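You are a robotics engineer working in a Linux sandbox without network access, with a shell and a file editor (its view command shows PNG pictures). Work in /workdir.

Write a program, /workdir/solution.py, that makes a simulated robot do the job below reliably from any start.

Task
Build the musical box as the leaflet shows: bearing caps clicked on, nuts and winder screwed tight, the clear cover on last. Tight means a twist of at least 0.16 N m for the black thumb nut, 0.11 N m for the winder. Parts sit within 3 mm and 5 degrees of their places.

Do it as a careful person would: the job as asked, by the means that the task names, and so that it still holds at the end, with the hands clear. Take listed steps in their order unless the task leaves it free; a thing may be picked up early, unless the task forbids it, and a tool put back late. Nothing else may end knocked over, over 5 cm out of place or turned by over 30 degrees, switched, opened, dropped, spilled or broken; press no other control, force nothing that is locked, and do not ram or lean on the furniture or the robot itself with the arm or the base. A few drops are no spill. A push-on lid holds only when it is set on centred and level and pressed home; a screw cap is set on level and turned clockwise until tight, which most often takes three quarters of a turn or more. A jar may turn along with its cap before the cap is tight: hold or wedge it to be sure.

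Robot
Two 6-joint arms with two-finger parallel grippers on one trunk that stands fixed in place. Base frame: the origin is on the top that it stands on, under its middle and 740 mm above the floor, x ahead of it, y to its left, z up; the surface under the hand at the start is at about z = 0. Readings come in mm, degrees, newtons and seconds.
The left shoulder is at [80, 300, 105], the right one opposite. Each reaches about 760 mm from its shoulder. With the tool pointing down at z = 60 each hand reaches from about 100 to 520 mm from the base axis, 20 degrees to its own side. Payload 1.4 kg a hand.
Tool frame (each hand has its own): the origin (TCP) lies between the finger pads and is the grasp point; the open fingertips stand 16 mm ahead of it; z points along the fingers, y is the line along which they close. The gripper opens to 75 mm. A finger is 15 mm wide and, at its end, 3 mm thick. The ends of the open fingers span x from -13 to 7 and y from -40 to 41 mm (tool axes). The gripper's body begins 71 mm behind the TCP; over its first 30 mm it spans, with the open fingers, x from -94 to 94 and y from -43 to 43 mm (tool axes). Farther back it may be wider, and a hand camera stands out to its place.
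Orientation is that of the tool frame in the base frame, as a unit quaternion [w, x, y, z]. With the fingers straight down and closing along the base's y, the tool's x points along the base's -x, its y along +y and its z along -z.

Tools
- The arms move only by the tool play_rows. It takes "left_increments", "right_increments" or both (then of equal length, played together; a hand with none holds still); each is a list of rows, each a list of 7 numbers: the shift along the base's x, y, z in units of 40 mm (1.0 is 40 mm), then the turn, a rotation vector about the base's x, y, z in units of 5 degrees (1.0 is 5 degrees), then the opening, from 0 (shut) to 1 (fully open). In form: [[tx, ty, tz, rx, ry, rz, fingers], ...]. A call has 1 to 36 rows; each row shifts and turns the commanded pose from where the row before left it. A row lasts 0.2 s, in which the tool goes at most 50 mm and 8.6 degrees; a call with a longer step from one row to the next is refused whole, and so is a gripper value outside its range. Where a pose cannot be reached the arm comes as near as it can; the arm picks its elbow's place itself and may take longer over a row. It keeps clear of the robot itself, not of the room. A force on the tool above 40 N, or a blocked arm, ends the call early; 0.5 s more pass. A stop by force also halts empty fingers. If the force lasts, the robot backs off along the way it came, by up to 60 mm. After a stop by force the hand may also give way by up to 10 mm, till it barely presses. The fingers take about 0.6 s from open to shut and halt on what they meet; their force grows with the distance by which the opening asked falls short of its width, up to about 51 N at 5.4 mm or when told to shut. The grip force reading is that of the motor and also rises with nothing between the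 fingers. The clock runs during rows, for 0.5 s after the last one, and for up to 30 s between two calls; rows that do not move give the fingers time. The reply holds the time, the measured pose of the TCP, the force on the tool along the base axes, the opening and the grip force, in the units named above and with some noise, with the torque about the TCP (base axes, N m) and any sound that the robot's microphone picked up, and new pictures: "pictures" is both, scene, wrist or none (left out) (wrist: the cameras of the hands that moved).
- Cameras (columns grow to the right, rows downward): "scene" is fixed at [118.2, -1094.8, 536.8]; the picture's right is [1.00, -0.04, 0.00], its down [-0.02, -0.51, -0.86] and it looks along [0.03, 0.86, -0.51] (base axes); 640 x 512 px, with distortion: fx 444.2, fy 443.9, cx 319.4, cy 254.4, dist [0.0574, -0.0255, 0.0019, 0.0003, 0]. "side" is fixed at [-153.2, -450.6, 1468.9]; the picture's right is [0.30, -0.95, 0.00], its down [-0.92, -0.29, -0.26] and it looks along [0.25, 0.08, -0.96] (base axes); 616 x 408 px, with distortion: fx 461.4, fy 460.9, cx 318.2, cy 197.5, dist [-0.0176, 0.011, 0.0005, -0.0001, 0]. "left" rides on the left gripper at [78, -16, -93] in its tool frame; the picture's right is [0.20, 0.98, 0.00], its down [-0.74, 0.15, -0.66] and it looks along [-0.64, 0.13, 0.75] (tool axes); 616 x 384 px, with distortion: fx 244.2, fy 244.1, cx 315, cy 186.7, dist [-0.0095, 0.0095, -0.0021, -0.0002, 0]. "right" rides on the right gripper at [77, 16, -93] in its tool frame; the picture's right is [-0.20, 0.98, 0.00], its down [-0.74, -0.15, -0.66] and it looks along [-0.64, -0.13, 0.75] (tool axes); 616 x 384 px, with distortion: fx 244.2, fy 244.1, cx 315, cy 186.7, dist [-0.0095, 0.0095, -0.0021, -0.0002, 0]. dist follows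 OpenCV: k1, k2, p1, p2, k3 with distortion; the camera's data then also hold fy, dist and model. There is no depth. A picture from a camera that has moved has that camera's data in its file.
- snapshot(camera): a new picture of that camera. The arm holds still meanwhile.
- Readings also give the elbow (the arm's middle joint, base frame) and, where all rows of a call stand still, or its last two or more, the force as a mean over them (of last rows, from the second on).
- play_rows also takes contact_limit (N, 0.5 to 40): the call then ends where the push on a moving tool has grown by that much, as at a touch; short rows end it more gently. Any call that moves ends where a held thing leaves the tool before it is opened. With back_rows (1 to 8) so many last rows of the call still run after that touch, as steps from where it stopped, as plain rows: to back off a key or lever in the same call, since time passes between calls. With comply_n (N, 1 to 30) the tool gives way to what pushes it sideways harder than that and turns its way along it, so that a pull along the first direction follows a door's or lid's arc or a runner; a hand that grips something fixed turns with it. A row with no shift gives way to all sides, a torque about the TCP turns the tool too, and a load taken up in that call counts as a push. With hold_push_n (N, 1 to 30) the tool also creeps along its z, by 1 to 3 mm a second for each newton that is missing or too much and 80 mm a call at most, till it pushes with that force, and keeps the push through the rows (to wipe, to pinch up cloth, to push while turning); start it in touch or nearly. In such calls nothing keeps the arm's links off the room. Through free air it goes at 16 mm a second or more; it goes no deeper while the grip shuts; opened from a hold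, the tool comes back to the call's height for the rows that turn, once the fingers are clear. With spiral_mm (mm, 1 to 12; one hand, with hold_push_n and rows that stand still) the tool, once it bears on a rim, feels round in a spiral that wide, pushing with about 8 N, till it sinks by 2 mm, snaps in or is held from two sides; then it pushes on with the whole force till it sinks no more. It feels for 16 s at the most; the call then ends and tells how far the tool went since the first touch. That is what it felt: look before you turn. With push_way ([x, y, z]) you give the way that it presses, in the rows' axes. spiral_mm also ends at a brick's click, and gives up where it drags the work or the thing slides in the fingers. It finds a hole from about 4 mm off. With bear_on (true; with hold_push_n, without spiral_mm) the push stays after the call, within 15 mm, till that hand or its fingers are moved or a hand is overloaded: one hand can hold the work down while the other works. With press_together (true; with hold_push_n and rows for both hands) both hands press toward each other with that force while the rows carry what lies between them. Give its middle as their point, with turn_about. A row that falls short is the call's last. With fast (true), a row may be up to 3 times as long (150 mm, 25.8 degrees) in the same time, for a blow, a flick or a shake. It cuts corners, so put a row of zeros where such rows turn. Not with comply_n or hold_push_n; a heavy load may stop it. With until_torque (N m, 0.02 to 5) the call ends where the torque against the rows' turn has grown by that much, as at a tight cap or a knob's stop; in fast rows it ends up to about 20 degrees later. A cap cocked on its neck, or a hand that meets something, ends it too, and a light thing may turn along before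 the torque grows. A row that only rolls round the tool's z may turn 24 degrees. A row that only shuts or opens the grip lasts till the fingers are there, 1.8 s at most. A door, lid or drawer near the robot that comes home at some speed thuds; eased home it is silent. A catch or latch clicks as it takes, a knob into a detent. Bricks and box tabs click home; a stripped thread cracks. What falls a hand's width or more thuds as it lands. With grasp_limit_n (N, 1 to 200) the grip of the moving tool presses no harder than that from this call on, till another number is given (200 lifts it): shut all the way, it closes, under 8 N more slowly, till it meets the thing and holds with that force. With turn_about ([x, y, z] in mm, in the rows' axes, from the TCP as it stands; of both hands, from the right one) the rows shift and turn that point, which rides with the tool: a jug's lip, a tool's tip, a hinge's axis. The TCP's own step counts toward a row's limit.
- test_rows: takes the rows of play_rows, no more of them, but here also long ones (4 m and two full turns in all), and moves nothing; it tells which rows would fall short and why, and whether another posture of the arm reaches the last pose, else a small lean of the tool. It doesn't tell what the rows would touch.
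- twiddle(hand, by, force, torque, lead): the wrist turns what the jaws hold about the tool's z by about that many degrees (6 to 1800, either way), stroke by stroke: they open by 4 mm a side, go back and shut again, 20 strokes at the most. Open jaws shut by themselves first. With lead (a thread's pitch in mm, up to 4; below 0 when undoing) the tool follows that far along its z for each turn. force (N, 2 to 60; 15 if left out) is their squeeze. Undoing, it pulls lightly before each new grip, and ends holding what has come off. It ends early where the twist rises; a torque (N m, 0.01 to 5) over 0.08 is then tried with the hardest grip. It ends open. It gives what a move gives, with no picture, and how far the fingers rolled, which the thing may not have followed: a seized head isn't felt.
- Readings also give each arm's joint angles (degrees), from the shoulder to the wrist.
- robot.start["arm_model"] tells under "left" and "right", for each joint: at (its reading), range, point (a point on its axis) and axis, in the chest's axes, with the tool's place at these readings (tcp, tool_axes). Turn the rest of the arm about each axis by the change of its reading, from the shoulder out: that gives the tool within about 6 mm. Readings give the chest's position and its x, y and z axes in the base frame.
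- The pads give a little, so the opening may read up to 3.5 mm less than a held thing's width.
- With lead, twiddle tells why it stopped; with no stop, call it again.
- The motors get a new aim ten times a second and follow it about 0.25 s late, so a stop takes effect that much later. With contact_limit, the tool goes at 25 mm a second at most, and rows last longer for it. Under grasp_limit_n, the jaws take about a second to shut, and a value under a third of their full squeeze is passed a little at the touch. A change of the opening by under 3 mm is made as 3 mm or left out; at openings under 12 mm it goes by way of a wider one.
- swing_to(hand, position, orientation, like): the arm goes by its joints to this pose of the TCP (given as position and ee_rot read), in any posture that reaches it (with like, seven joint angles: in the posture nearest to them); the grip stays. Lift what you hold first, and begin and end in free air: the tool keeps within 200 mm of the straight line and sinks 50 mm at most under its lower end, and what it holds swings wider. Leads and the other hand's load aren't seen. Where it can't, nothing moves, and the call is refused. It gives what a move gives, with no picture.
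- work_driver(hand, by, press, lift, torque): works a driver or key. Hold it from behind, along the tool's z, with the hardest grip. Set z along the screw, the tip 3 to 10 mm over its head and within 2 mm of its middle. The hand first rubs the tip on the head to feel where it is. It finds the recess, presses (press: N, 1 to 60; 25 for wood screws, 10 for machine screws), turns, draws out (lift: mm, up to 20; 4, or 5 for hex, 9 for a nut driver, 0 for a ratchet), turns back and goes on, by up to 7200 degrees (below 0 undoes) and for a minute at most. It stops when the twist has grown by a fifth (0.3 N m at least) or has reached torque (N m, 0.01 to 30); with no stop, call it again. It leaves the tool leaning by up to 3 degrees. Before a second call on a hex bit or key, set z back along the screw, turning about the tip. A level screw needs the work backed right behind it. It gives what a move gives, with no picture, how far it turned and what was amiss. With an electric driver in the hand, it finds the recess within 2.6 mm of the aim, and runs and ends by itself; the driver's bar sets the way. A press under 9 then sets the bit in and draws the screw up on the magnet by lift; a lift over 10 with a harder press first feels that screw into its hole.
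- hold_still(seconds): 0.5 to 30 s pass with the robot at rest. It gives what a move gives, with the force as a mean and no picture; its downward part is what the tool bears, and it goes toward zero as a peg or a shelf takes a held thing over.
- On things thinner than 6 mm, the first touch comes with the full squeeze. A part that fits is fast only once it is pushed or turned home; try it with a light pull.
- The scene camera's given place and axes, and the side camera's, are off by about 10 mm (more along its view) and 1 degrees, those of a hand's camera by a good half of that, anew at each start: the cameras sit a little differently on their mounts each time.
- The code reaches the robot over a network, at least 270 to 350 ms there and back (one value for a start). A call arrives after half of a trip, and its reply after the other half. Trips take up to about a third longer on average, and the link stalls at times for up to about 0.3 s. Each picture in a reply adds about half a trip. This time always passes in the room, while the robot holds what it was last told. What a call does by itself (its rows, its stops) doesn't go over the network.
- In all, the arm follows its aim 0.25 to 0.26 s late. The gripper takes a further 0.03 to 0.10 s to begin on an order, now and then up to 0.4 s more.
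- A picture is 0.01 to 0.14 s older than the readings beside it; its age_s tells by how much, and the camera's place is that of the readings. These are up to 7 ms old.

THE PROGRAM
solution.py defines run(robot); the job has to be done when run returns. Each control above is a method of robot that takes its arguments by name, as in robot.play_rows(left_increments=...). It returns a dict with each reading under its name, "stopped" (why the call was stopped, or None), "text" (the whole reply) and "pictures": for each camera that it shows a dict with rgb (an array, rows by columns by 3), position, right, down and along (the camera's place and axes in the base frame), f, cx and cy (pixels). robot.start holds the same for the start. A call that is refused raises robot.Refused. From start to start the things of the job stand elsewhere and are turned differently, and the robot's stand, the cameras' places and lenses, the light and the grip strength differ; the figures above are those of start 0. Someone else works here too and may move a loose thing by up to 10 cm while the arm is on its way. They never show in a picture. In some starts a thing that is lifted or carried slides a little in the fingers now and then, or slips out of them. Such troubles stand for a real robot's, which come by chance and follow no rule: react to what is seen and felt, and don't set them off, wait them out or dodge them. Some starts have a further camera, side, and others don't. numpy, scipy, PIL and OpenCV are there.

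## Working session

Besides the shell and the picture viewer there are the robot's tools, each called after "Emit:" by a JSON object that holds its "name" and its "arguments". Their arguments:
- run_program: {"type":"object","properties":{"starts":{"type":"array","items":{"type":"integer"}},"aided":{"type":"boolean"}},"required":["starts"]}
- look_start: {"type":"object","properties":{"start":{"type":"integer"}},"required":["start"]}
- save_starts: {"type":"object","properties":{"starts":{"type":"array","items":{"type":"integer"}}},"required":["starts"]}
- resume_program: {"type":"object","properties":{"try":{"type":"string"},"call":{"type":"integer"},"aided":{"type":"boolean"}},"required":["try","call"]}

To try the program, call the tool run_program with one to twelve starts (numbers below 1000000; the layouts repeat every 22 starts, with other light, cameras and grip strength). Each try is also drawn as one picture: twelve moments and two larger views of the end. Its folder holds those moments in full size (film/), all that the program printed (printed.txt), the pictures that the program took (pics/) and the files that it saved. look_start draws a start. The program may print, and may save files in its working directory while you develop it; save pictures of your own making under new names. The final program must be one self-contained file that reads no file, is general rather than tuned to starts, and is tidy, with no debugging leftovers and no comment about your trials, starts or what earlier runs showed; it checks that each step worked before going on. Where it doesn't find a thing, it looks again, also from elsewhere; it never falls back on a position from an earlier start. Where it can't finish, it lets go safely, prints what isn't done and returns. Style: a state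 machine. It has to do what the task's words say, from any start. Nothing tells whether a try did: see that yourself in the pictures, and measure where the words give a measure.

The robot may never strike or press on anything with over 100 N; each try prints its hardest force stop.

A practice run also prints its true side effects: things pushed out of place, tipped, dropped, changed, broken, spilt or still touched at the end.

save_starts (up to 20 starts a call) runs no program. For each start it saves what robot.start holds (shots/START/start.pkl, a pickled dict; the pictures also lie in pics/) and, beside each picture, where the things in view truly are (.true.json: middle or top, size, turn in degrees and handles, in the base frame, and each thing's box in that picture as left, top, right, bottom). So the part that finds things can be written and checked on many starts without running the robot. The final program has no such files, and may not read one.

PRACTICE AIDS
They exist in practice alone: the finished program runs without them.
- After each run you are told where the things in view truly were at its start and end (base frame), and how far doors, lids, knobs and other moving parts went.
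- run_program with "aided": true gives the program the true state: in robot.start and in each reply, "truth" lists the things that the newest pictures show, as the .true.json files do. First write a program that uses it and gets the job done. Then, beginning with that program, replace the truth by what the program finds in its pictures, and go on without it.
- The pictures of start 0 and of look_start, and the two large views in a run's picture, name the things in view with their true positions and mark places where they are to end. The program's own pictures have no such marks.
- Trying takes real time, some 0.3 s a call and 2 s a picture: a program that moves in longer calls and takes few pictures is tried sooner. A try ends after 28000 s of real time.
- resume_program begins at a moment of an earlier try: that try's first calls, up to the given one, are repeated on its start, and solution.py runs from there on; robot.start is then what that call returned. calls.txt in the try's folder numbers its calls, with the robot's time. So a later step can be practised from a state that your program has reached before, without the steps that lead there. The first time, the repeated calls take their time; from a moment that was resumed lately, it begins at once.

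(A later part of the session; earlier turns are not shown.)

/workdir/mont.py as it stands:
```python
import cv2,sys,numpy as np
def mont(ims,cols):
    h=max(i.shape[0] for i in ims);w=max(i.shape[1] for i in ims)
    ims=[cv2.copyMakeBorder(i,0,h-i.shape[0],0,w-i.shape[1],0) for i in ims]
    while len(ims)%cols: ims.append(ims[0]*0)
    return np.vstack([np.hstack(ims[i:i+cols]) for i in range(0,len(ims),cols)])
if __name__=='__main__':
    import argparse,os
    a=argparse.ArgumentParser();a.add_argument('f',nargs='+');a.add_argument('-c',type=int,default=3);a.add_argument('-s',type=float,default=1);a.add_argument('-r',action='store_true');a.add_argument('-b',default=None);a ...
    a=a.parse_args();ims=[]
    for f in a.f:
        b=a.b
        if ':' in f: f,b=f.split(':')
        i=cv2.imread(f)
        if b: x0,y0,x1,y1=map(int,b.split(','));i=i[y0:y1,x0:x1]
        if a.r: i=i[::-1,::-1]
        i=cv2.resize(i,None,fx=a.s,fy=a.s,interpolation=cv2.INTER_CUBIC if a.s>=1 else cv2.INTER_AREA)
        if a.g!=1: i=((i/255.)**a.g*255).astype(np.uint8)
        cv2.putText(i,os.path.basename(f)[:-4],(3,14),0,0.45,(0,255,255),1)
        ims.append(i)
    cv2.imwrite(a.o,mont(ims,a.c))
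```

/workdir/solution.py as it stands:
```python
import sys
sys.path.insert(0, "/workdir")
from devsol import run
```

```bash
cd /workdir; grep -n "meas cap\|FOUND\|SETBACK\|SEEK\|^#[0-9]* t.*pictu\|leg \|^        0" runs/037_start75/log.txt | awk -F'[: ]' '{print}' | sed 's/^[0-9]*://' | awk '/^#[0-9]+ /{n=substr($1,2)+0; next} (n<48||n>=156){print n, $0}' | cut -c1-150 | awk '$1<=215 || ($1>=345 && $1<=640)' | grep -v "^[0-9]* *0\.[01]" | head -120
```

```text
26   FOUND base [280.93 147.11  -0.01] yaw 1 merit 0.55
26   FOUND leaflet [ 531.16 -131.74    0.  ] yaw 0 merit 0.34
26   FOUND cylinder [247.68 -24.98  16.04] yaw -176 merit 0.59
26   FOUND comb [ 370.45 -102.55   13.08] yaw 4 merit 0.67
26   FOUND bar [432.91 -98.62  12.64] yaw 4 merit 0.62
26   FOUND barrel [ 255.58 -216.59    0.07] yaw 5 merit 0.60
26   FOUND cover [450.15 150.42  -0.29] yaw -179 merit 0.24
26   FOUND comb rest [ 389.66 -101.46   -0.02] yaw 4 merit 0.51
26   FOUND cylinder rest [ 240.17 -118.71    0.17] yaw 94 merit 0.74
26   FOUND cap [161.83  34.8    4.98] yaw -70 merit 0.46
26   FOUND nut [ 394.25 -263.74   -0.06] yaw 1 merit 0.56
26   FOUND nut [96.21 -1.65  0.06] yaw 4 merit 0.54
26   FOUND winder [ 337.46 -216.65    9.78] yaw 122 merit 0.57
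26   FOUND brake [ 333.54 -266.42    0.01] yaw 136 merit 0.46
26   FOUND wheel [  14.65 -174.42    0.01] yaw -1 merit 0.52
44    leg GRASP left 4 [165.09  26.75   5.  ] part at [161.51  34.88   4.97] cpu 1.8
164     SEEK True 32 guesses 4 s
164    leg GRASP right *  part at [ 484.12 -164.69   21.05] cpu 1.0
169     meas cap sup 0.29 share 0.62 surp 2.9 [0.35 0.94 0.91] [-9.75  6.21  1.62  3.55  0.01 10.82]
169 !! SETBACK it is not where it was @ watch < take < grasp
181     SEEK True 29 guesses 4 s
181         0.29 True [ 480.07 -162.81    5.  ] up [0. 1. 0.]
181         0.29 True [ 480.02 -162.77    5.  ] up [0. 1. 0.]
181         0.29 True [ 479.89 -162.91    5.  ] up [0. 1. 0.]
181    leg GRASP right 11 [140.  -66.5   5. ] part at [ 471.78 -156.2     5.  ] cpu 1.2
184     meas cap sup 0.63 share 0.86 surp 0.8 [0.64 1.   0.89] [ 0.4   1.35 -1.15  0.17  0.77  0.09]
185     meas cap sup 0.65 share 0.86 surp 2.0 [0.58 1.   0.88] [-0.44  0.42  0.26  0.05  0.33  0.08]
186     meas cap sup 0.69 share 0.85 surp 2.5 [0.55 1.   0.81] [-0.57 -0.1   0.68 -0.04  0.03  0.16]
189     meas cap sup 0.63 share 0.64 surp 1.1 [0.78 1.   1.  ] [ 0.2   0.82  0.25  0.96 -0.46  0.24]
189    leg SET_DOWN right * [140.  -66.5   5. ] part at [ 470.12 -155.4    33.56] cpu 1.2
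193     meas cap sup 0.67 share 0.64 surp 1.8 [0.36 1.   1.  ] [-0.17 -0.21  0.07 -1.   -0.25 -0.69]
197     meas cap sup 0.66 share 0.84 surp 0.9 [0.58 1.   0.78] [ 0.35  0.59  0.13 -0.23 -0.2  -0.  ]
197    leg GRASP left 7 [ 164. -104.    0.] part at [138.3  -65.51   5.02] cpu 1.1
203     meas cap sup 0.58 share 0.83 surp 1.0 [0.4  1.   0.79] [-1.43 -0.46 -2.27 -0.04  1.2  -0.25]
204     meas cap sup 0.60 share 0.82 surp 3.8 [0.32 1.   0.8 ] [ 1.06 -0.14 -0.84  0.06 -0.08  0.02]
204   FOUND cap [  78.18 -193.07    4.99] yaw 11 merit 0.34
204 !! SETBACK it is not where it was @ watch < watch_again < take < grasp
204    leg GRASP right * [ 175.59 -185.87    5.  ] part at [  78.18 -193.07    4.99] cpu 2.2
204 !! SETBACK no free way for the arm @ way < move < travel < take < grasp
204 !! SETBACK no hand can pick it up @ slide
347     SEEK True 30 guesses 4 s
347         0.33 True [138.5  -55.91   5.  ] up [-0.  1. -0.]
347         0.33 True [138.45 -55.85   5.  ] up [-0.  1. -0.]
347         0.33 True [138.59 -55.99   5.  ] up [-0.  1. -0.]
347         0.30 True [138.2  -56.24   5.  ] up [-0. -1. -0.]
347    leg GRASP left 7 [156. 144.   0.] part at [138.48 -66.51   5.  ] cpu 1.7
354     meas cap sup 0.58 share 0.83 surp 1.7 [0.4  1.   0.81] [-0.7  -1.23 -2.44 -0.   -0.29 -0.3 ]
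355     meas cap sup 0.61 share 0.82 surp 2.7 [0.35 1.   0.78] [-0.68  0.55 -0.35  0.09  0.23  0.07]
359     meas cap sup 0.58 share 0.79 surp 4.5 [0.38 1.   0.74] [ 1.5   0.19 -0.17 -0.04  0.19 -0.08]
359 !! SETBACK it is not where it was @ watch < watch_again < take < grasp
372     SEEK True 29 guesses 3 s
372         0.32 True [139.02 -55.42   5.  ] up [ 0. -1.  0.]
372         0.32 True [139.36 -55.82   5.  ] up [-0.  1. -0.]
372         0.32 True [138.98 -55.5    5.  ] up [-0.  1.  0.]
372         0.31 True [139.   -55.89   5.  ] up [ 0.  1. -0.]
372    leg GRASP left 4 [ 174.34 -102.18    5.  ] part at [139.13 -66.02   5.  ] cpu 2.4
381     meas cap sup 0.57 share 0.86 surp 1.1 [0.7  1.   0.77] [-1.92 -0.78  0.8  -0.15  1.17 -0.07]
382     meas cap sup 0.60 share 0.85 surp 1.3 [0.49 1.   0.73] [-0.03 -0.18 -0.07  0.16  0.5  -0.11]
383     meas cap sup 0.59 share 0.84 surp 2.6 [0.22 1.   0.57] [ 0.63  0.3  -0.25  0.33 -0.02 -0.12]
383 !! SETBACK it is not where it was @ watch < watch_again < take < grasp
402     SEEK True 27 guesses 4 s
402         0.35 True [139.14 -55.5    5.  ] up [ 0. -1. -0.]
402         0.35 True [139.22 -55.51   5.  ] up [-0.  1. -0.]
402         0.35 True [139.24 -55.48   5.  ] up [-0.  1. -0.]
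402         0.34 True [139.14 -55.87   5.  ] up [ 0.  1. -0.]
402    leg GRASP right 10 [143.59 -65.87   5.  ] part at [139.02 -66.1    5.  ] cpu 2.8
415     meas cap sup 0.62 share 0.87 surp 1.7 [0.65 1.   0.77] [-0.73 -1.02 -0.37  0.54 -0.57  0.15]
416     meas cap sup 0.63 share 0.87 surp 1.6 [0.54 1.   0.66] [ 0.28 -0.12 -0.34  0.4   0.19  0.02]
417     meas cap sup 0.71 share 0.87 surp 1.9 [0.38 1.   0.34] [ 0.22 -0.17  0.19  0.46  0.2   0.01]
420     meas cap sup 0.65 share 0.67 surp 1.5 [0.17 1.   1.  ] [-0.06 -0.88  0.35 -1.74 -0.21 -0.51]
420    leg SET_DOWN right * [143.59 -65.87   5.  ] part at [138.25 -65.4   34.98] cpu 1.6
425     meas cap sup 0.61 share 0.67 surp 0.8 [0.23 1.   1.  ] [-0.02 -0.23  0.14 -0.73 -0.13 -0.31]
429     meas cap sup 0.66 share 0.86 surp 1.6 [0.68 1.   0.72] [-0.54  0.7  -1.21 -0.3   0.32 -0.28]
429    leg GRASP left 7 [ 164. -104.    0.] part at [143.96 -67.59   5.06] cpu 1.2
439     meas cap sup 0.55 share 0.83 surp 0.7 [0.36 1.   0.92] [ 0.43 -0.16  0.76  0.13  1.12  0.21]
440     meas cap sup 0.49 share 0.82 surp 3.3 [0.29 1.   0.95] [-0.75 -0.64 -1.64  0.46 -0.33 -0.28]
440   FOUND cap [  87.8  -196.74    4.89] yaw -11 merit 0.31
440 !! SETBACK it is not where it was @ watch < watch_again < take < grasp
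440 !! SETBACK no hand can pick it up @ slide
446     SEEK False 32 guesses 3 s
446     SEEK False 32 guesses 2 s
452     SEEK False 32 guesses 5 s
452 !! SETBACK it is not to be found @ search
479   FOUND cap [142.93 -66.16   4.95] yaw -160 merit 0.34
497     SEEK True 32 guesses 4 s
497         0.34 True [139.48 -56.63   5.  ] up [-0.  1.  0.]
497         0.34 True [139.66 -56.6    5.  ] up [-0.  1.  0.]
497         0.34 True [139.43 -56.65   5.  ] up [ 0. -1.  0.]
497         0.34 True [139.38 -56.7    5.  ] up [-0. -1.  0.]
497    leg GRASP left 7 [156. 144.   0.] part at [143.29 -66.52   5.  ] cpu 1.7
502     meas cap sup 0.53 share 0.81 surp 0.9 [0.36 1.   0.94] [-1.27 -0.27 -0.95  0.02  1.06  0.32]
503     meas cap sup 0.50 share 0.82 surp 2.2 [0.3  1.   0.96] [ 0.36  0.04 -0.32  0.15  0.74 -0.12]
503   FOUND cap [  84.88 -195.45    4.92] yaw -9 merit 0.31
503 !! SETBACK it is not where it was @ watch < watch_again < take < grasp
503    leg GRASP right * [ 175.59 -185.87    5.  ] part at [  84.88 -195.45    4.92] cpu 2.7
503 !! SETBACK no free way for the arm @ way < move < travel < take < grasp
503 !! SETBACK no hand can pick it up @ slide
594     SEEK False 32 guesses 3 s
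594     SEEK False 32 guesses 2 s
598     SEEK False 32 guesses 4 s
598 !! SETBACK it is not to be found @ search
625   FOUND cap [142.83 -66.07   4.97] yaw -160 merit 0.45
```

```bash
cd /workdir; python - <<'EOF'
import glob,cv2,numpy as np
from mont import mont
fs=[f for n in (164,169,184,185,197,203,204,359,383,440,503) for f in sorted(glob.glob(f'/workdir/runs/037_start75/fit/{n}_*cap*.jpg'))[:1]]
cv2.imwrite('/workdir/v/a.png',mont([cv2.resize(cv2.imread(f),(320,320)) for f in fs],4))
EOF
```

```text
(no output)
```

View /workdir/v/a.png

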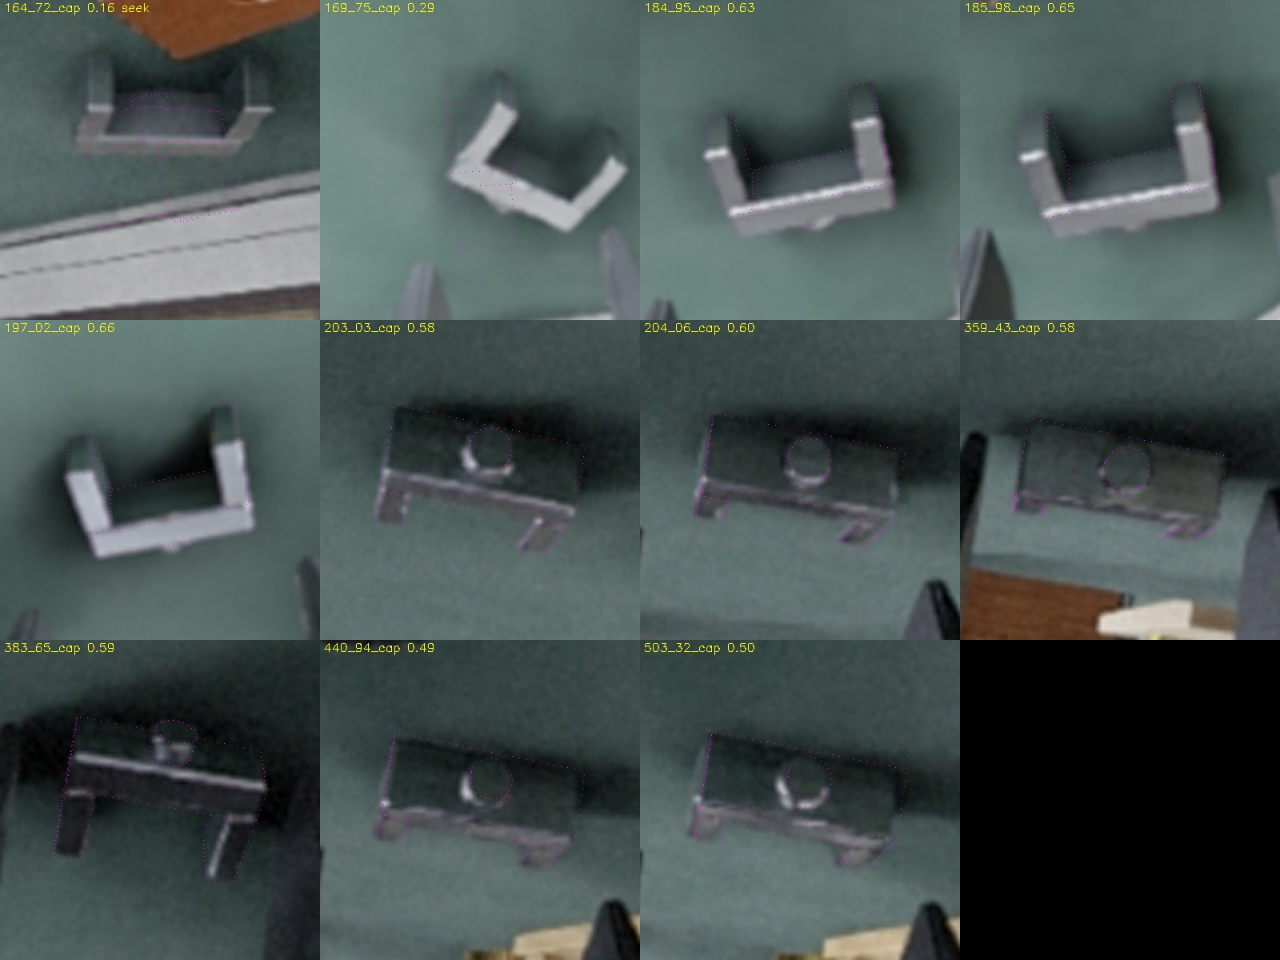

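```bash
cd /workdir && ls && wc -l src/*.py && cat dev.json && cat mk.sh && cat s.sh
```

```text
__pycache__
at.sh
ba2.py
ba_base.py
cal.py
cal2.py
cal3.py
capstat.py
cov.py
dbg.py
dev.json
dev.py
devhook.py
devsol.py
dump.py
dv.py
e1.py
e2.py
ed.py
exp1.py
exp2.py
exp3.py
exp4.py
exp5.py
exp6.py
fing.py
fing2.py
fing3.py
fm.py
hz.py
lg.sh
m2.log
m2.py
mk.sh
mock.py
mock2.py
mont.py
old
p1.py
p2.py
parts.py
pics
rep.py
resurvey.py
rp.py
runs
rv.py
s.sh
shots
sk1.py
slips.py
solution.py
src
st1.py
st2.py
start0
sv.py
t1.py
t10.py
t11.py
t12.py
t13.py
t14.py
t15.py
t16.py
t17.py
t18.py
t19.py
t2.py
t20.py
t21.py
t22.py
t23.py
t24.py
t3.py
t4.py
t5.py
t6.py
t7.py
t8b.py
t9.py
tp2.py
tplan.py
truth.py
v
x1.py
   164 src/a_geom.py
    99 src/b_shape.py
   217 src/c_models.py
   287 src/d_vision.py
   227 src/e_belief.py
   157 src/f_arm.py
   486 src/g_plan.py
   386 src/h_find.py
   126 src/i_eyes.py
   322 src/j_hands.py
   340 src/k_job.py
  2811 total
{}
#!/bin/sh
cat src/[a-y]_*.py "$@" > devsol.py
printf 'import sys\nsys.path.insert(0, "/workdir")\nfrom devsol import run\n' > solution.py
s () 
{ 
    awk -v a="$2" -v b="$3" '/^#[0-9]+ /{n=substr($1,2)+0} n>=a&&n<=b' runs/$1/log.txt | grep -v "wide\|spot" | cut -c1-${4:-210}
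}
```

```bash
cd /workdir && cat src/i_eyes.py
```

```text
# ---------------------------------------------------------------- keeping track of things

ON_TABLE = variance(4, 4, 0.2, 0.3, 0.3, 5)
NUDGED = variance(0.4, 0.4, 0.05, 0.02, 0.02, 0.15)
IN_HAND = variance(1.0, 0.3, 0.5, 1.0, 1.2, 1.0)
SLIDING = variance(0.6, 0.05, 0.6, 0.2, 0.8, 0.2)
SLID = variance(4, 0.3, 4, 2, 12, 8)
ON_BASE = variance(0.7, 0.7, 5, 2.5, 2.5, 4)
MOST_MISSES = 2
END_FOR_END = {"cylinder": (shift(-4) @ HALF[1], lambda *view: likeness(*view, ["black"])[0]), "comb": (shift(0.7) @ HALF[1], hole_contrast)}


class Eyes(Finder):
    """Keeps the belief in step with what the hands' cameras show. misses counts the pictures in a row that lacked the base."""

    def __init__(self, belief):
        super().__init__(belief)
        self.table, self.misses = Table(belief), 0

    def look(self, arm):
        picture = arm.picture()
        self.table.note(picture)
        return picture

    def see_base(self, picture):
        """Measures the base. Tells if it shows where it is believed to be."""
        belief = self.belief
        fit = belief.measure(picture, belief.base)
        if fit.share > 0.07 and (fit.support < 0.42 or fit.surprise > 4.5):
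            belief.doubt(picture.arm)
            belief.loosen(belief.base, ON_TABLE / 4)
            fit = belief.measure(picture, belief.base)
        seen = fit.share > 0.07 and fit.support > 0.38
        if seen:
            belief.learn(fit)
        self.misses = 0 if seen else self.misses + (fit.share > 0.07)
        if self.misses > MOST_MISSES:
            raise Setback("the base is not where it was")
        return seen

    def see_load(self, picture, body):
        """Measures how a body sits in the fingers, where it may have slid. Tells if it shows there.

        A small thing's turn hardly shows in its outline, so that is believed only on good evidence."""
        belief = self.belief
        belief.loosen(body, SLIDING)
        fit, wide = belief.measure(picture, body), belief.measure(picture, body, spread=SLID)
        if wide.support - fit.support > 0.05 + 0.02 * wide.surprise ** 2 + 0.25 * np.linalg.norm(wide.move[3:]) / body.shape.radius:
            belief.loosen(body, SLID)
            fit = wide
        seen = fit.share > 0.15 and fit.support > 0.38
        if seen:
            belief.learn(fit)
            self.check_ends(picture, body)
        return seen

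    def see_lying(self, picture, body, least=0.6):
        """Measures a body where it is believed to lie. Tells if it is there."""
        fit = self.belief.measure(picture, body)
        seen = fit.merit() > least * LOOKS[body.name].least
        if seen:
            self.belief.learn(fit)
        return seen

    def see_around(self, picture, point, reach, but):
        """Measures the things within some reach of a point."""
        for other in self.belief.placed(but):
            loose = other.name != "leaflet" and other.holder is None and other.seat is None
            if loose and other.shape.distance(apply(inv(other.T), [point]))[0] < reach:
                if other is self.belief.base:
                    self.see_base(picture)
                else:
                    self.belief.loosen(other, ON_TABLE / 4)
                    self.see_lying(picture, other, 0.9)

    def watch(self, picture, body):
        """Measures the body that is about to be taken, and looks for it nearby if it isn't there."""
        if not self.see_lying(picture, body):
            self.belief.lose(body)
            self.find([body], [picture], lambda places: np.linalg.norm(places - body.last, axis=1) < 150)
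            raise Setback("it is not where it was")
        self.check_ends(picture, body)
        self.check_stance(picture, body)

    def watch_again(self, arm, body):
        """Watches a body from nearer by, unless it is hidden from there."""
        picture = self.look(arm)
        if Outline(picture, body.shape, self.belief.expect(picture, body)[0], self.belief.blockers(picture, body)).share > 0.45:
            self.watch(picture, body)

    def check_ends(self, picture, body):
        """Makes sure that the cylinder's gear and the comb's holes are on the side where they are believed to be."""
        if body.name in END_FOR_END:
            turned, mark_shows = END_FOR_END[body.name]
            T, others = self.belief.expect(picture, body)[0], self.belief.blockers(picture, body)
            if mark_shows(picture, body.shape, T @ turned, others) > mark_shows(picture, body.shape, T, others) + 0.25:
                self.belief.put(body, body.T @ turned, IN_HAND * 9 if body.holder else ON_TABLE + variance(0, 0, 2, 1, 1, 0), body.holder)
                raise Setback("it is the other way round")

    def check_stance(self, picture, body):
        """Makes sure that a cap has not toppled, which leaves it much the same outline."""
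        if body.name == "cap" and body.T[2, 2] > 0.9:
            T, camera, others = self.belief.expect(picture, body)[0], self.belief.camera(picture), self.belief.blockers(picture, body)

            def rate(guess, spread):
                fit = Fit(picture, CAP, guess, spread, others, search(CAP, spread, (picture, guess, others)))
                return fit.support + fit.merit()

            standing = rate(T, variance(2, 2, 0.5, 1, 1, 4))
            for twin in HALF:
                lying = lying_at(camera, T, CAP, turn(2, bearing(body.T[:, 0])) @ twin @ CAP_LYING)
                if rate(inv(camera) @ lying, variance(3, 0.5, 3, 1, 6, 1)) > standing + 0.15:
                    self.belief.put(body, lying, ON_TABLE)
                    raise Setback("it has toppled")

    def inspect(self, picture, body, views):
        """Where a body that was set on the base is seen to be, in the base's frame; None if it doesn't show there.

        The picture joins the earlier views of it."""
        self.see_base(picture)
        views.append((picture, self.belief.expect(picture, body)[0], self.belief.blockers(picture, body)))
        move, fits = settle(body.shape, body.own(ON_BASE), VIEW_ERROR / 3, *views)
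        shown = [fit.support > 0.4 and likeness(fit.picture, body.shape, fit.T, fit.others)[0] > 0.15 for fit in fits if fit.share > 0.15]
        return body.seat @ twist(move) if sum(shown) > 0.4 * len(shown) else None
```

```bash
cd /workdir && cat src/k_job.py
```

```text
# ---------------------------------------------------------------- the job

SWEEPS = {"right": [polar(azimuth, 140, 170) for azimuth in (-100, -50, 0, 50, 100)] + [polar(azimuth, 330, 135) for azimuth in (70, 40, 5, -35)],
          "left": [polar(azimuth, 190, 170) for azimuth in (45, 85)]}
LARGE, MOST_SETBACKS = ("cover", "comb", "bar", "cylinder", "barrel"), 14
TOLERANCE = np.array([3.0, 3.0, 5.0])

State = enum.Enum("State", "SURVEY CALIBRATE FIND_BASE NEXT_STEP LOCATE SEARCH PLAN GRASP SLIDE HAND_OVER SET_DOWN INSERT SCREW PRESS "
                           "VERIFY RECOVER FINISH DONE")


def close_up(body):
    """The place before the tool at which a body shows large and whole."""
    return 25, 35 + min(body.shape.radius, 70)


class Progress:
    """How one step of the leaflet has gone so far."""

    def __init__(self):
        self.setbacks = self.searches = self.detours = self.fumbles = self.refusals = self.presses = self.faults = 0
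        self.fastened, self.suspect, self.trouble = False, False, None


class Job:
    """The state machine. Each state is a method that returns the next state; a setback leads to RECOVER."""

    def __init__(self, robot):
        self.belief = belief = Belief()
        self.arms = [Arm(name, robot, belief) for name in ("right", "left")]
        self.eyes = Eyes(belief)
        self.room = Room(belief, self.arms, self.eyes.table)
        self.hands = Hands(belief, self.eyes, self.room)
        belief.base = belief.add("base", BASE)
        self.leaflet, self.comb_rest, self.cylinder_rest = (belief.add(name, LOOKS[name].shape) for name in ("leaflet", "comb rest", "cylinder rest"))
        self.parts = [belief.add(step.name, KINDS[step.name].shape) for step in STEPS]
        self.steps, self.progress, self.calibrated = list(STEPS), Progress(), False
        self.part = self.leg = self.arm = None

    def run(self, state=State.SURVEY):
        while state is not State.DONE:
            try:
                state = getattr(self, state.name.lower())()
            except Exception as trouble:
                self.progress.trouble, state = trouble, State.RECOVER
                self.progress.setbacks += 1

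    @property
    def step(self):
        return self.steps[0]

    # ---- looking round

    def sweep(self, arm, shifted=0):
        """Pictures of the table from an arm's side; each further sweep takes them from other places."""
        self.hands.park(self.room.other(arm))
        pictures, arm.opening = [], 0.0
        for posture in SWEEPS[arm.name]:
            self.hands.move(arm, posture + np.array([-9 * (shifted % 3), 0, 0, 0, 0, 20 * (-1) ** shifted]) * (shifted > 0), look=True)
            pictures.append(self.eyes.look(arm))
        return pictures

    def among_parts(self, places):
        """Which of some places are those where the kit's parts may lie."""
        base = self.belief.base.T
        free = np.min([shape.distance(apply(inv(T), places + 5 * Z)) for shape, T in self.room.trunk], 0) > 5
        return free & self.eyes.table.holds(places) & (places[:, 1] < base[1, 3] + 130) & (places[:, 0] < base[0, 3] + 250)

    def find_parts(self, pictures):
        """Looks for the large things first, as they hide the small ones."""
        self.eyes.find([part for part in self.parts if part.name in LARGE], pictures, self.among_parts)
        comb, cylinder = (next(part.T for part in self.parts if part.name == name) for name in ("comb", "cylinder"))
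        for rest, T, offset in ((self.comb_rest, comb, 20), (self.cylinder_rest, cylinder, 0)):
            if rest.T is None and T is not None:
                self.eyes.try_at(rest, flat(*apply(T, (offset, 0, 0))[:2], 0, bearing(T[:, 0])), pictures)
        self.eyes.find([self.comb_rest, self.cylinder_rest], pictures, self.among_parts)
        self.eyes.find(self.parts, pictures, self.among_parts)

    def survey(self):
        belief, eyes = self.belief, self.eyes
        for arm in self.arms:
            if arm.gap > FULL_GAP - 2:
                belief.see_fingers(arm.picture())
        pictures = [picture for arm in self.arms[::-1] for picture in self.sweep(arm, self.progress.setbacks)]
        eyes.find([belief.base], pictures, lambda places: places[:, 0] > -60)
        if belief.base.T is None:
            raise Setback("the base is not to be seen")
        for picture in pictures:
            eyes.table.note(picture)
        eyes.find([self.leaflet], pictures, lambda places: places[:, 0] > belief.base.T[0, 3] + 200)
        self.find_parts(pictures)
        if self.leaflet.T is None:
            edge = max(apply(body.T, body.shape.corners)[:, 0].max() for body in belief.placed())
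            belief.put(self.leaflet, shift(edge + 15, belief.base.T[1, 3] - 200), ON_TABLE)
        self.leaflet.shape = LEAFLET_WALL
        self.room.fixtures.append((NEIGHBOURS, shift(*belief.base.T[:2, 3])))
        return State.CALIBRATE

    def calibrate(self):
        """Each arm looks at the base with its wrist turned in several ways, which tells how far off its readings are."""
        for arm in self.arms:
            seen = 0
            for y, roll in ((-45, -70), (45, -20), (-45, 30), (45, 75), (0, -45), (0, 50)):
                point = apply(self.belief.base.T, (-10, y * arm.side, 40))
                T = self.room.viewpoint(arm, point, (-20, 100), roll, body=self.belief.base) if seen < 4 else None
                if T is not None:
                    self.hands.aim = (arm, T)
                    picture = self.hands.travel(arm, T)
                    seen += self.eyes.see_base(picture)
                    self.eyes.find([part for part in self.parts if part.name == "cover"], [picture], self.among_parts)
        self.calibrated = True
        return State.NEXT_STEP

    def find_base(self):
        """Looks for the base, which does not show where it was."""
        base, was = self.belief.base, self.belief.base.T
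        pictures = [picture for arm in self.arms if arm.load is None for picture in self.sweep(arm, self.progress.setbacks)]
        self.belief.lose(base)
        self.eyes.find([base], pictures, lambda places: np.linalg.norm(places - base.last, axis=1) < 160)
        if base.T is None:
            self.belief.put(base, was, ON_TABLE)
        self.eyes.misses = 0
        return self.resume()

    # ---- one step of the leaflet

    def next_step(self):
        self.part, self.progress, self.room.margin = None, Progress(), 1.0
        self.room.mishaps.clear()
        return State.LOCATE if self.steps else State.FINISH

    def locate(self):
        """Chooses the part for the step. One that has just been lost is sought first."""
        loose = [part for part in self.parts if part.name == self.step.name and part.seat is None]
        known = [part for part in loose if part.T is not None]
        if self.part is not None and self.part.T is None and self.progress.searches < 2:
            return State.SEARCH
        if self.part not in known or self.progress.setbacks % 4 == 3:
            self.part = next((part for part in known if part is not self.part), (known or loose)[0])
        return State.PLAN if known else State.SEARCH

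    def search(self):
        """Looks for the part round the place where it was lost, or else all over the table and then round where it shows."""
        part, progress, seeker = self.part, self.progress, Seeker(self.room, self.part)
        progress.searches, progress.suspect = progress.searches + 1, False
        if part.last is not None and progress.searches % 2:
            pictures, points = [], seeker.places(part.last[:2] - 220, part.last[:2] + 220, 5)
            for _ in range(2 if progress.searches == 1 else 3):
                self.look_again(part.last * (1, 1, 0), (-10, 125 + min(part.shape.radius, 70)), pictures, 150)
        else:
            pictures = [picture for arm in self.arms for picture in self.sweep(arm, progress.searches)]
            points = seeker.places((-60, -740), (600, 400), 6)
            self.eyes.find(self.parts, pictures, self.among_parts)
            if part.T is not None and part.last is not None:
                self.belief.lose(part)
                return State.SEARCH
        clues, passed = [Clues(self.room, picture, part) for picture in pictures if part.T is None], []
        while part.T is None and len(passed) < 3 and (point := seeker.spot(clues, points, passed)) is not None:
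            passed.append(point)
            self.look_closely(seeker, point, clues)
        self.eyes.find([part], pictures, self.among_parts)
        if part.T is None:
            raise Setback("it is not to be found")
        progress.searches, seen = 0, inv(self.belief.base.T) @ part.T
        if self.begun(seen):
            self.belief.seat(part, seen)
            return self.judge(seen)
        return State.PLAN

    def look_again(self, point, place, pictures, reach):
        """Adds a picture of a point to some others, and measures the things within some reach of it. Tells if it could."""
        picture = self.hands.look_at(point, place, self.part, pictures)
        if picture is not None:
            self.eyes.see_around(picture, point, reach, self.part)
            pictures.append(picture)
        return picture is not None

    def look_closely(self, seeker, point, clues):
        """Looks at a likely point from three sides, and enters the part if it is there."""
        pictures, close = [], []
        while len(pictures) < 3 and self.look_again(point, close_up(self.part), pictures, 40 + seeker.outer):
            close.append(Clues(self.room, pictures[-1], self.part))
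            point = seeker.spot(clues + close, voxels(point - 25, point + 25, 2).reshape(-1, 3))
            if point is None:
                return
        seeker.enter(close if len(close) > 1 else clues + close, point)

    def plan(self):
        part, holder, room = self.part, self.part.holder, self.room
        if holder is None:
            self.leg = first_pick(room, part, self.step) if self.progress.fumbles < 4 else None
            return State.SLIDE if self.leg is None else State.GRASP
        if self.progress.refusals > 1:
            self.progress.refusals, self.progress.suspect = 0, True
            self.leg = way_down(room, part)
            return State.SET_DOWN
        self.leg = next(iter(Route(room, part, self.step).legs), None)
        if self.leg is not None:
            return State.INSERT if self.leg.last else State.SET_DOWN
        if holder.grasp not in KINDS[part.name].grips:
            self.leg = meeting(room, holder, part, Grip(inv(part.T), holder.grasp.width))
            if self.leg is not None:
                return State.HAND_OVER
        self.leg, room.margin = way_down(room, part), max(0.0, room.margin - 0.5)
        return State.SET_DOWN

    def grasp(self):
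        self.progress.fumbles, self.progress.refusals = self.progress.fumbles + 1, 0
        self.hands.take(self.part, self.leg)
        self.progress.fumbles = 0
        return State.PLAN

    def slide(self):
        """Gets a part out of a spot where no hand can take it. At first it is only looked at again, and less room is asked for."""
        self.room.margin, self.progress.fumbles = max(0.0, self.room.margin - 0.5), 0
        way = shove(self.room, self.part) if self.room.margin == 0 else None
        if way is not None:
            self.hands.slide(self.part, *way)
        self.belief.lose(self.part)
        raise Setback("no hand can pick it up")

    def hand_over(self):
        self.hands.hand_over(self.part, self.leg)
        return State.PLAN

    def set_down(self):
        """A part that has twice failed to go in may not be held as is believed, so it is looked at afresh."""
        self.hands.set_down(self.part, self.leg)
        if self.progress.suspect:
            self.belief.lose(self.part)
            return State.SEARCH
        self.progress.detours += 1
        if self.progress.detours > 4:
            raise Setback("no hand can take it to its place")
        return State.PLAN

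    def insert(self):
        self.arm, self.progress.presses = self.part.holder, 0
        self.arm.clicks, self.progress.refusals = 0, self.progress.refusals + 1
        self.hands.insert(self.part, self.step, self.leg)
        self.progress.fastened = self.step.clicks and self.arm.clicks > 0
        self.hands.lift(self.arm)
        return State.SCREW if self.step.thread else State.PRESS if self.step.catches else State.VERIFY

    def screw(self):
        self.arm = self.hands.screw(self.part, self.step)
        self.progress.fastened = True
        self.hands.lift(self.arm)
        return State.VERIFY

    def press(self):
        self.progress.presses += 1
        self.arm = self.hands.press(self.part, self.step)
        self.progress.fastened |= self.step.clicks and self.arm.clicks > 0
        self.hands.lift(self.arm)
        return State.VERIFY

    def verify(self):
        """Looks, if need be from several sides, where the part sits."""
        part, views = self.part, []
        seen = self.eyes.inspect(self.eyes.look(self.arm or self.arms[0]), part, views)
        while len(views) < 4 and (seen is None or (self.step.misfit(seen) / TOLERANCE).max() > 0.35 + 0.1 * len(views)):
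            picture = self.hands.look_at(apply(self.belief.where(part), part.shape.centre), close_up(part), part, [view[0] for view in views])
            if picture is None:
                break
            seen = self.eyes.inspect(picture, part, views)
        if seen is None and not self.progress.fastened:
            self.belief.lose(part)
            raise Setback("it is not to be seen in its place")
        return self.judge(part.seat if seen is None else seen)

    def begun(self, seen):
        """Whether a part that is seen at some pose on the base has at least begun to go into its seat."""
        return (self.step.misfit(seen) < (4, self.step.entry, 20)).all()

    def judge(self, seen):
        """Ends the step if the part, seen at some pose on the base, sits well and is fast. Else tells what to do about it."""
        part, step, progress = self.part, self.step, self.progress
        presses = KINDS[part.name].presses and progress.presses < 3
        proud = step.clicks or step.catches and step.misfit(seen)[1] > PROUD
        fast = progress.fastened or not (step.thread or proud and presses)
        well = (step.misfit(seen) / TOLERANCE).max() < min(1.0, (0.6 if presses else 0.8) + 0.1 * progress.faults)
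        if fast and well or progress.fastened and progress.faults > 1:
            self.belief.seat(part, step.seat @ turn(2, bearing(seen[:, 0]) - bearing(step.seat[:, 0]) if step.axis is Z else 0))
            self.belief.merge(part)
            self.steps.pop(0)
            return State.NEXT_STEP
        progress.faults += 1
        if progress.fastened and not (step.thread or presses):
            return State.VERIFY
        askew = step.clicks and (step.misfit(seen)[:2] > PROUD).all() and progress.faults % 3
        if progress.fastened or self.begun(seen) and (step.thread or presses) and not askew:
            self.belief.seat(part, seen)
            return State.SCREW if step.thread else State.PRESS
        self.belief.put(part, self.belief.base.T @ seen, ON_BASE / 4)
        raise Setback("it does not sit in its place")

    # ---- when something goes wrong, and at the end

    def recover(self):
        if self.hands.aim is not None:
            self.room.mishaps += [self.hands.aim] * getattr(self.progress.trouble, "blame", 1)
        self.hands.aim, self.progress.detours = None, 0
        if self.progress.setbacks > MOST_SETBACKS:
            return State.FINISH
        for arm in self.arms:
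            self.hands.back_off(arm)
        return State.FIND_BASE if self.eyes.misses > MOST_MISSES else self.resume()

    def resume(self):
        """The state with which the work goes on."""
        if not self.calibrated:
            return State.SURVEY if self.leaflet.shape is LEAFLET else State.CALIBRATE
        if self.part is not None and self.part.seat is not None:
            return State.VERIFY
        return State.PLAN if self.part is not None and self.part.holder else State.LOCATE

    def finish(self):
        """Puts down what a hand still holds, takes both hands away and tells how things stand."""
        for arm in self.arms:
            for action in (self.hands.back_off, self.unload, self.unload, self.hands.park):
                try:
                    action(arm)
                except Exception as trouble:
                    print(f"While the {arm.name} arm got clear: {trouble}.")
        if self.steps:
            print(f"Not done: {', '.join(step.name for step in self.steps)}. Stopped at the {self.step.name}: {self.progress.trouble}.")
        else:
            print("The musical box is built.")
        return State.DONE

    def unload(self, arm):
        if arm.load is not None:
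            self.hands.set_down(arm.load, way_down(self.room, arm.load))


def run(robot):
    Job(robot).run()
```

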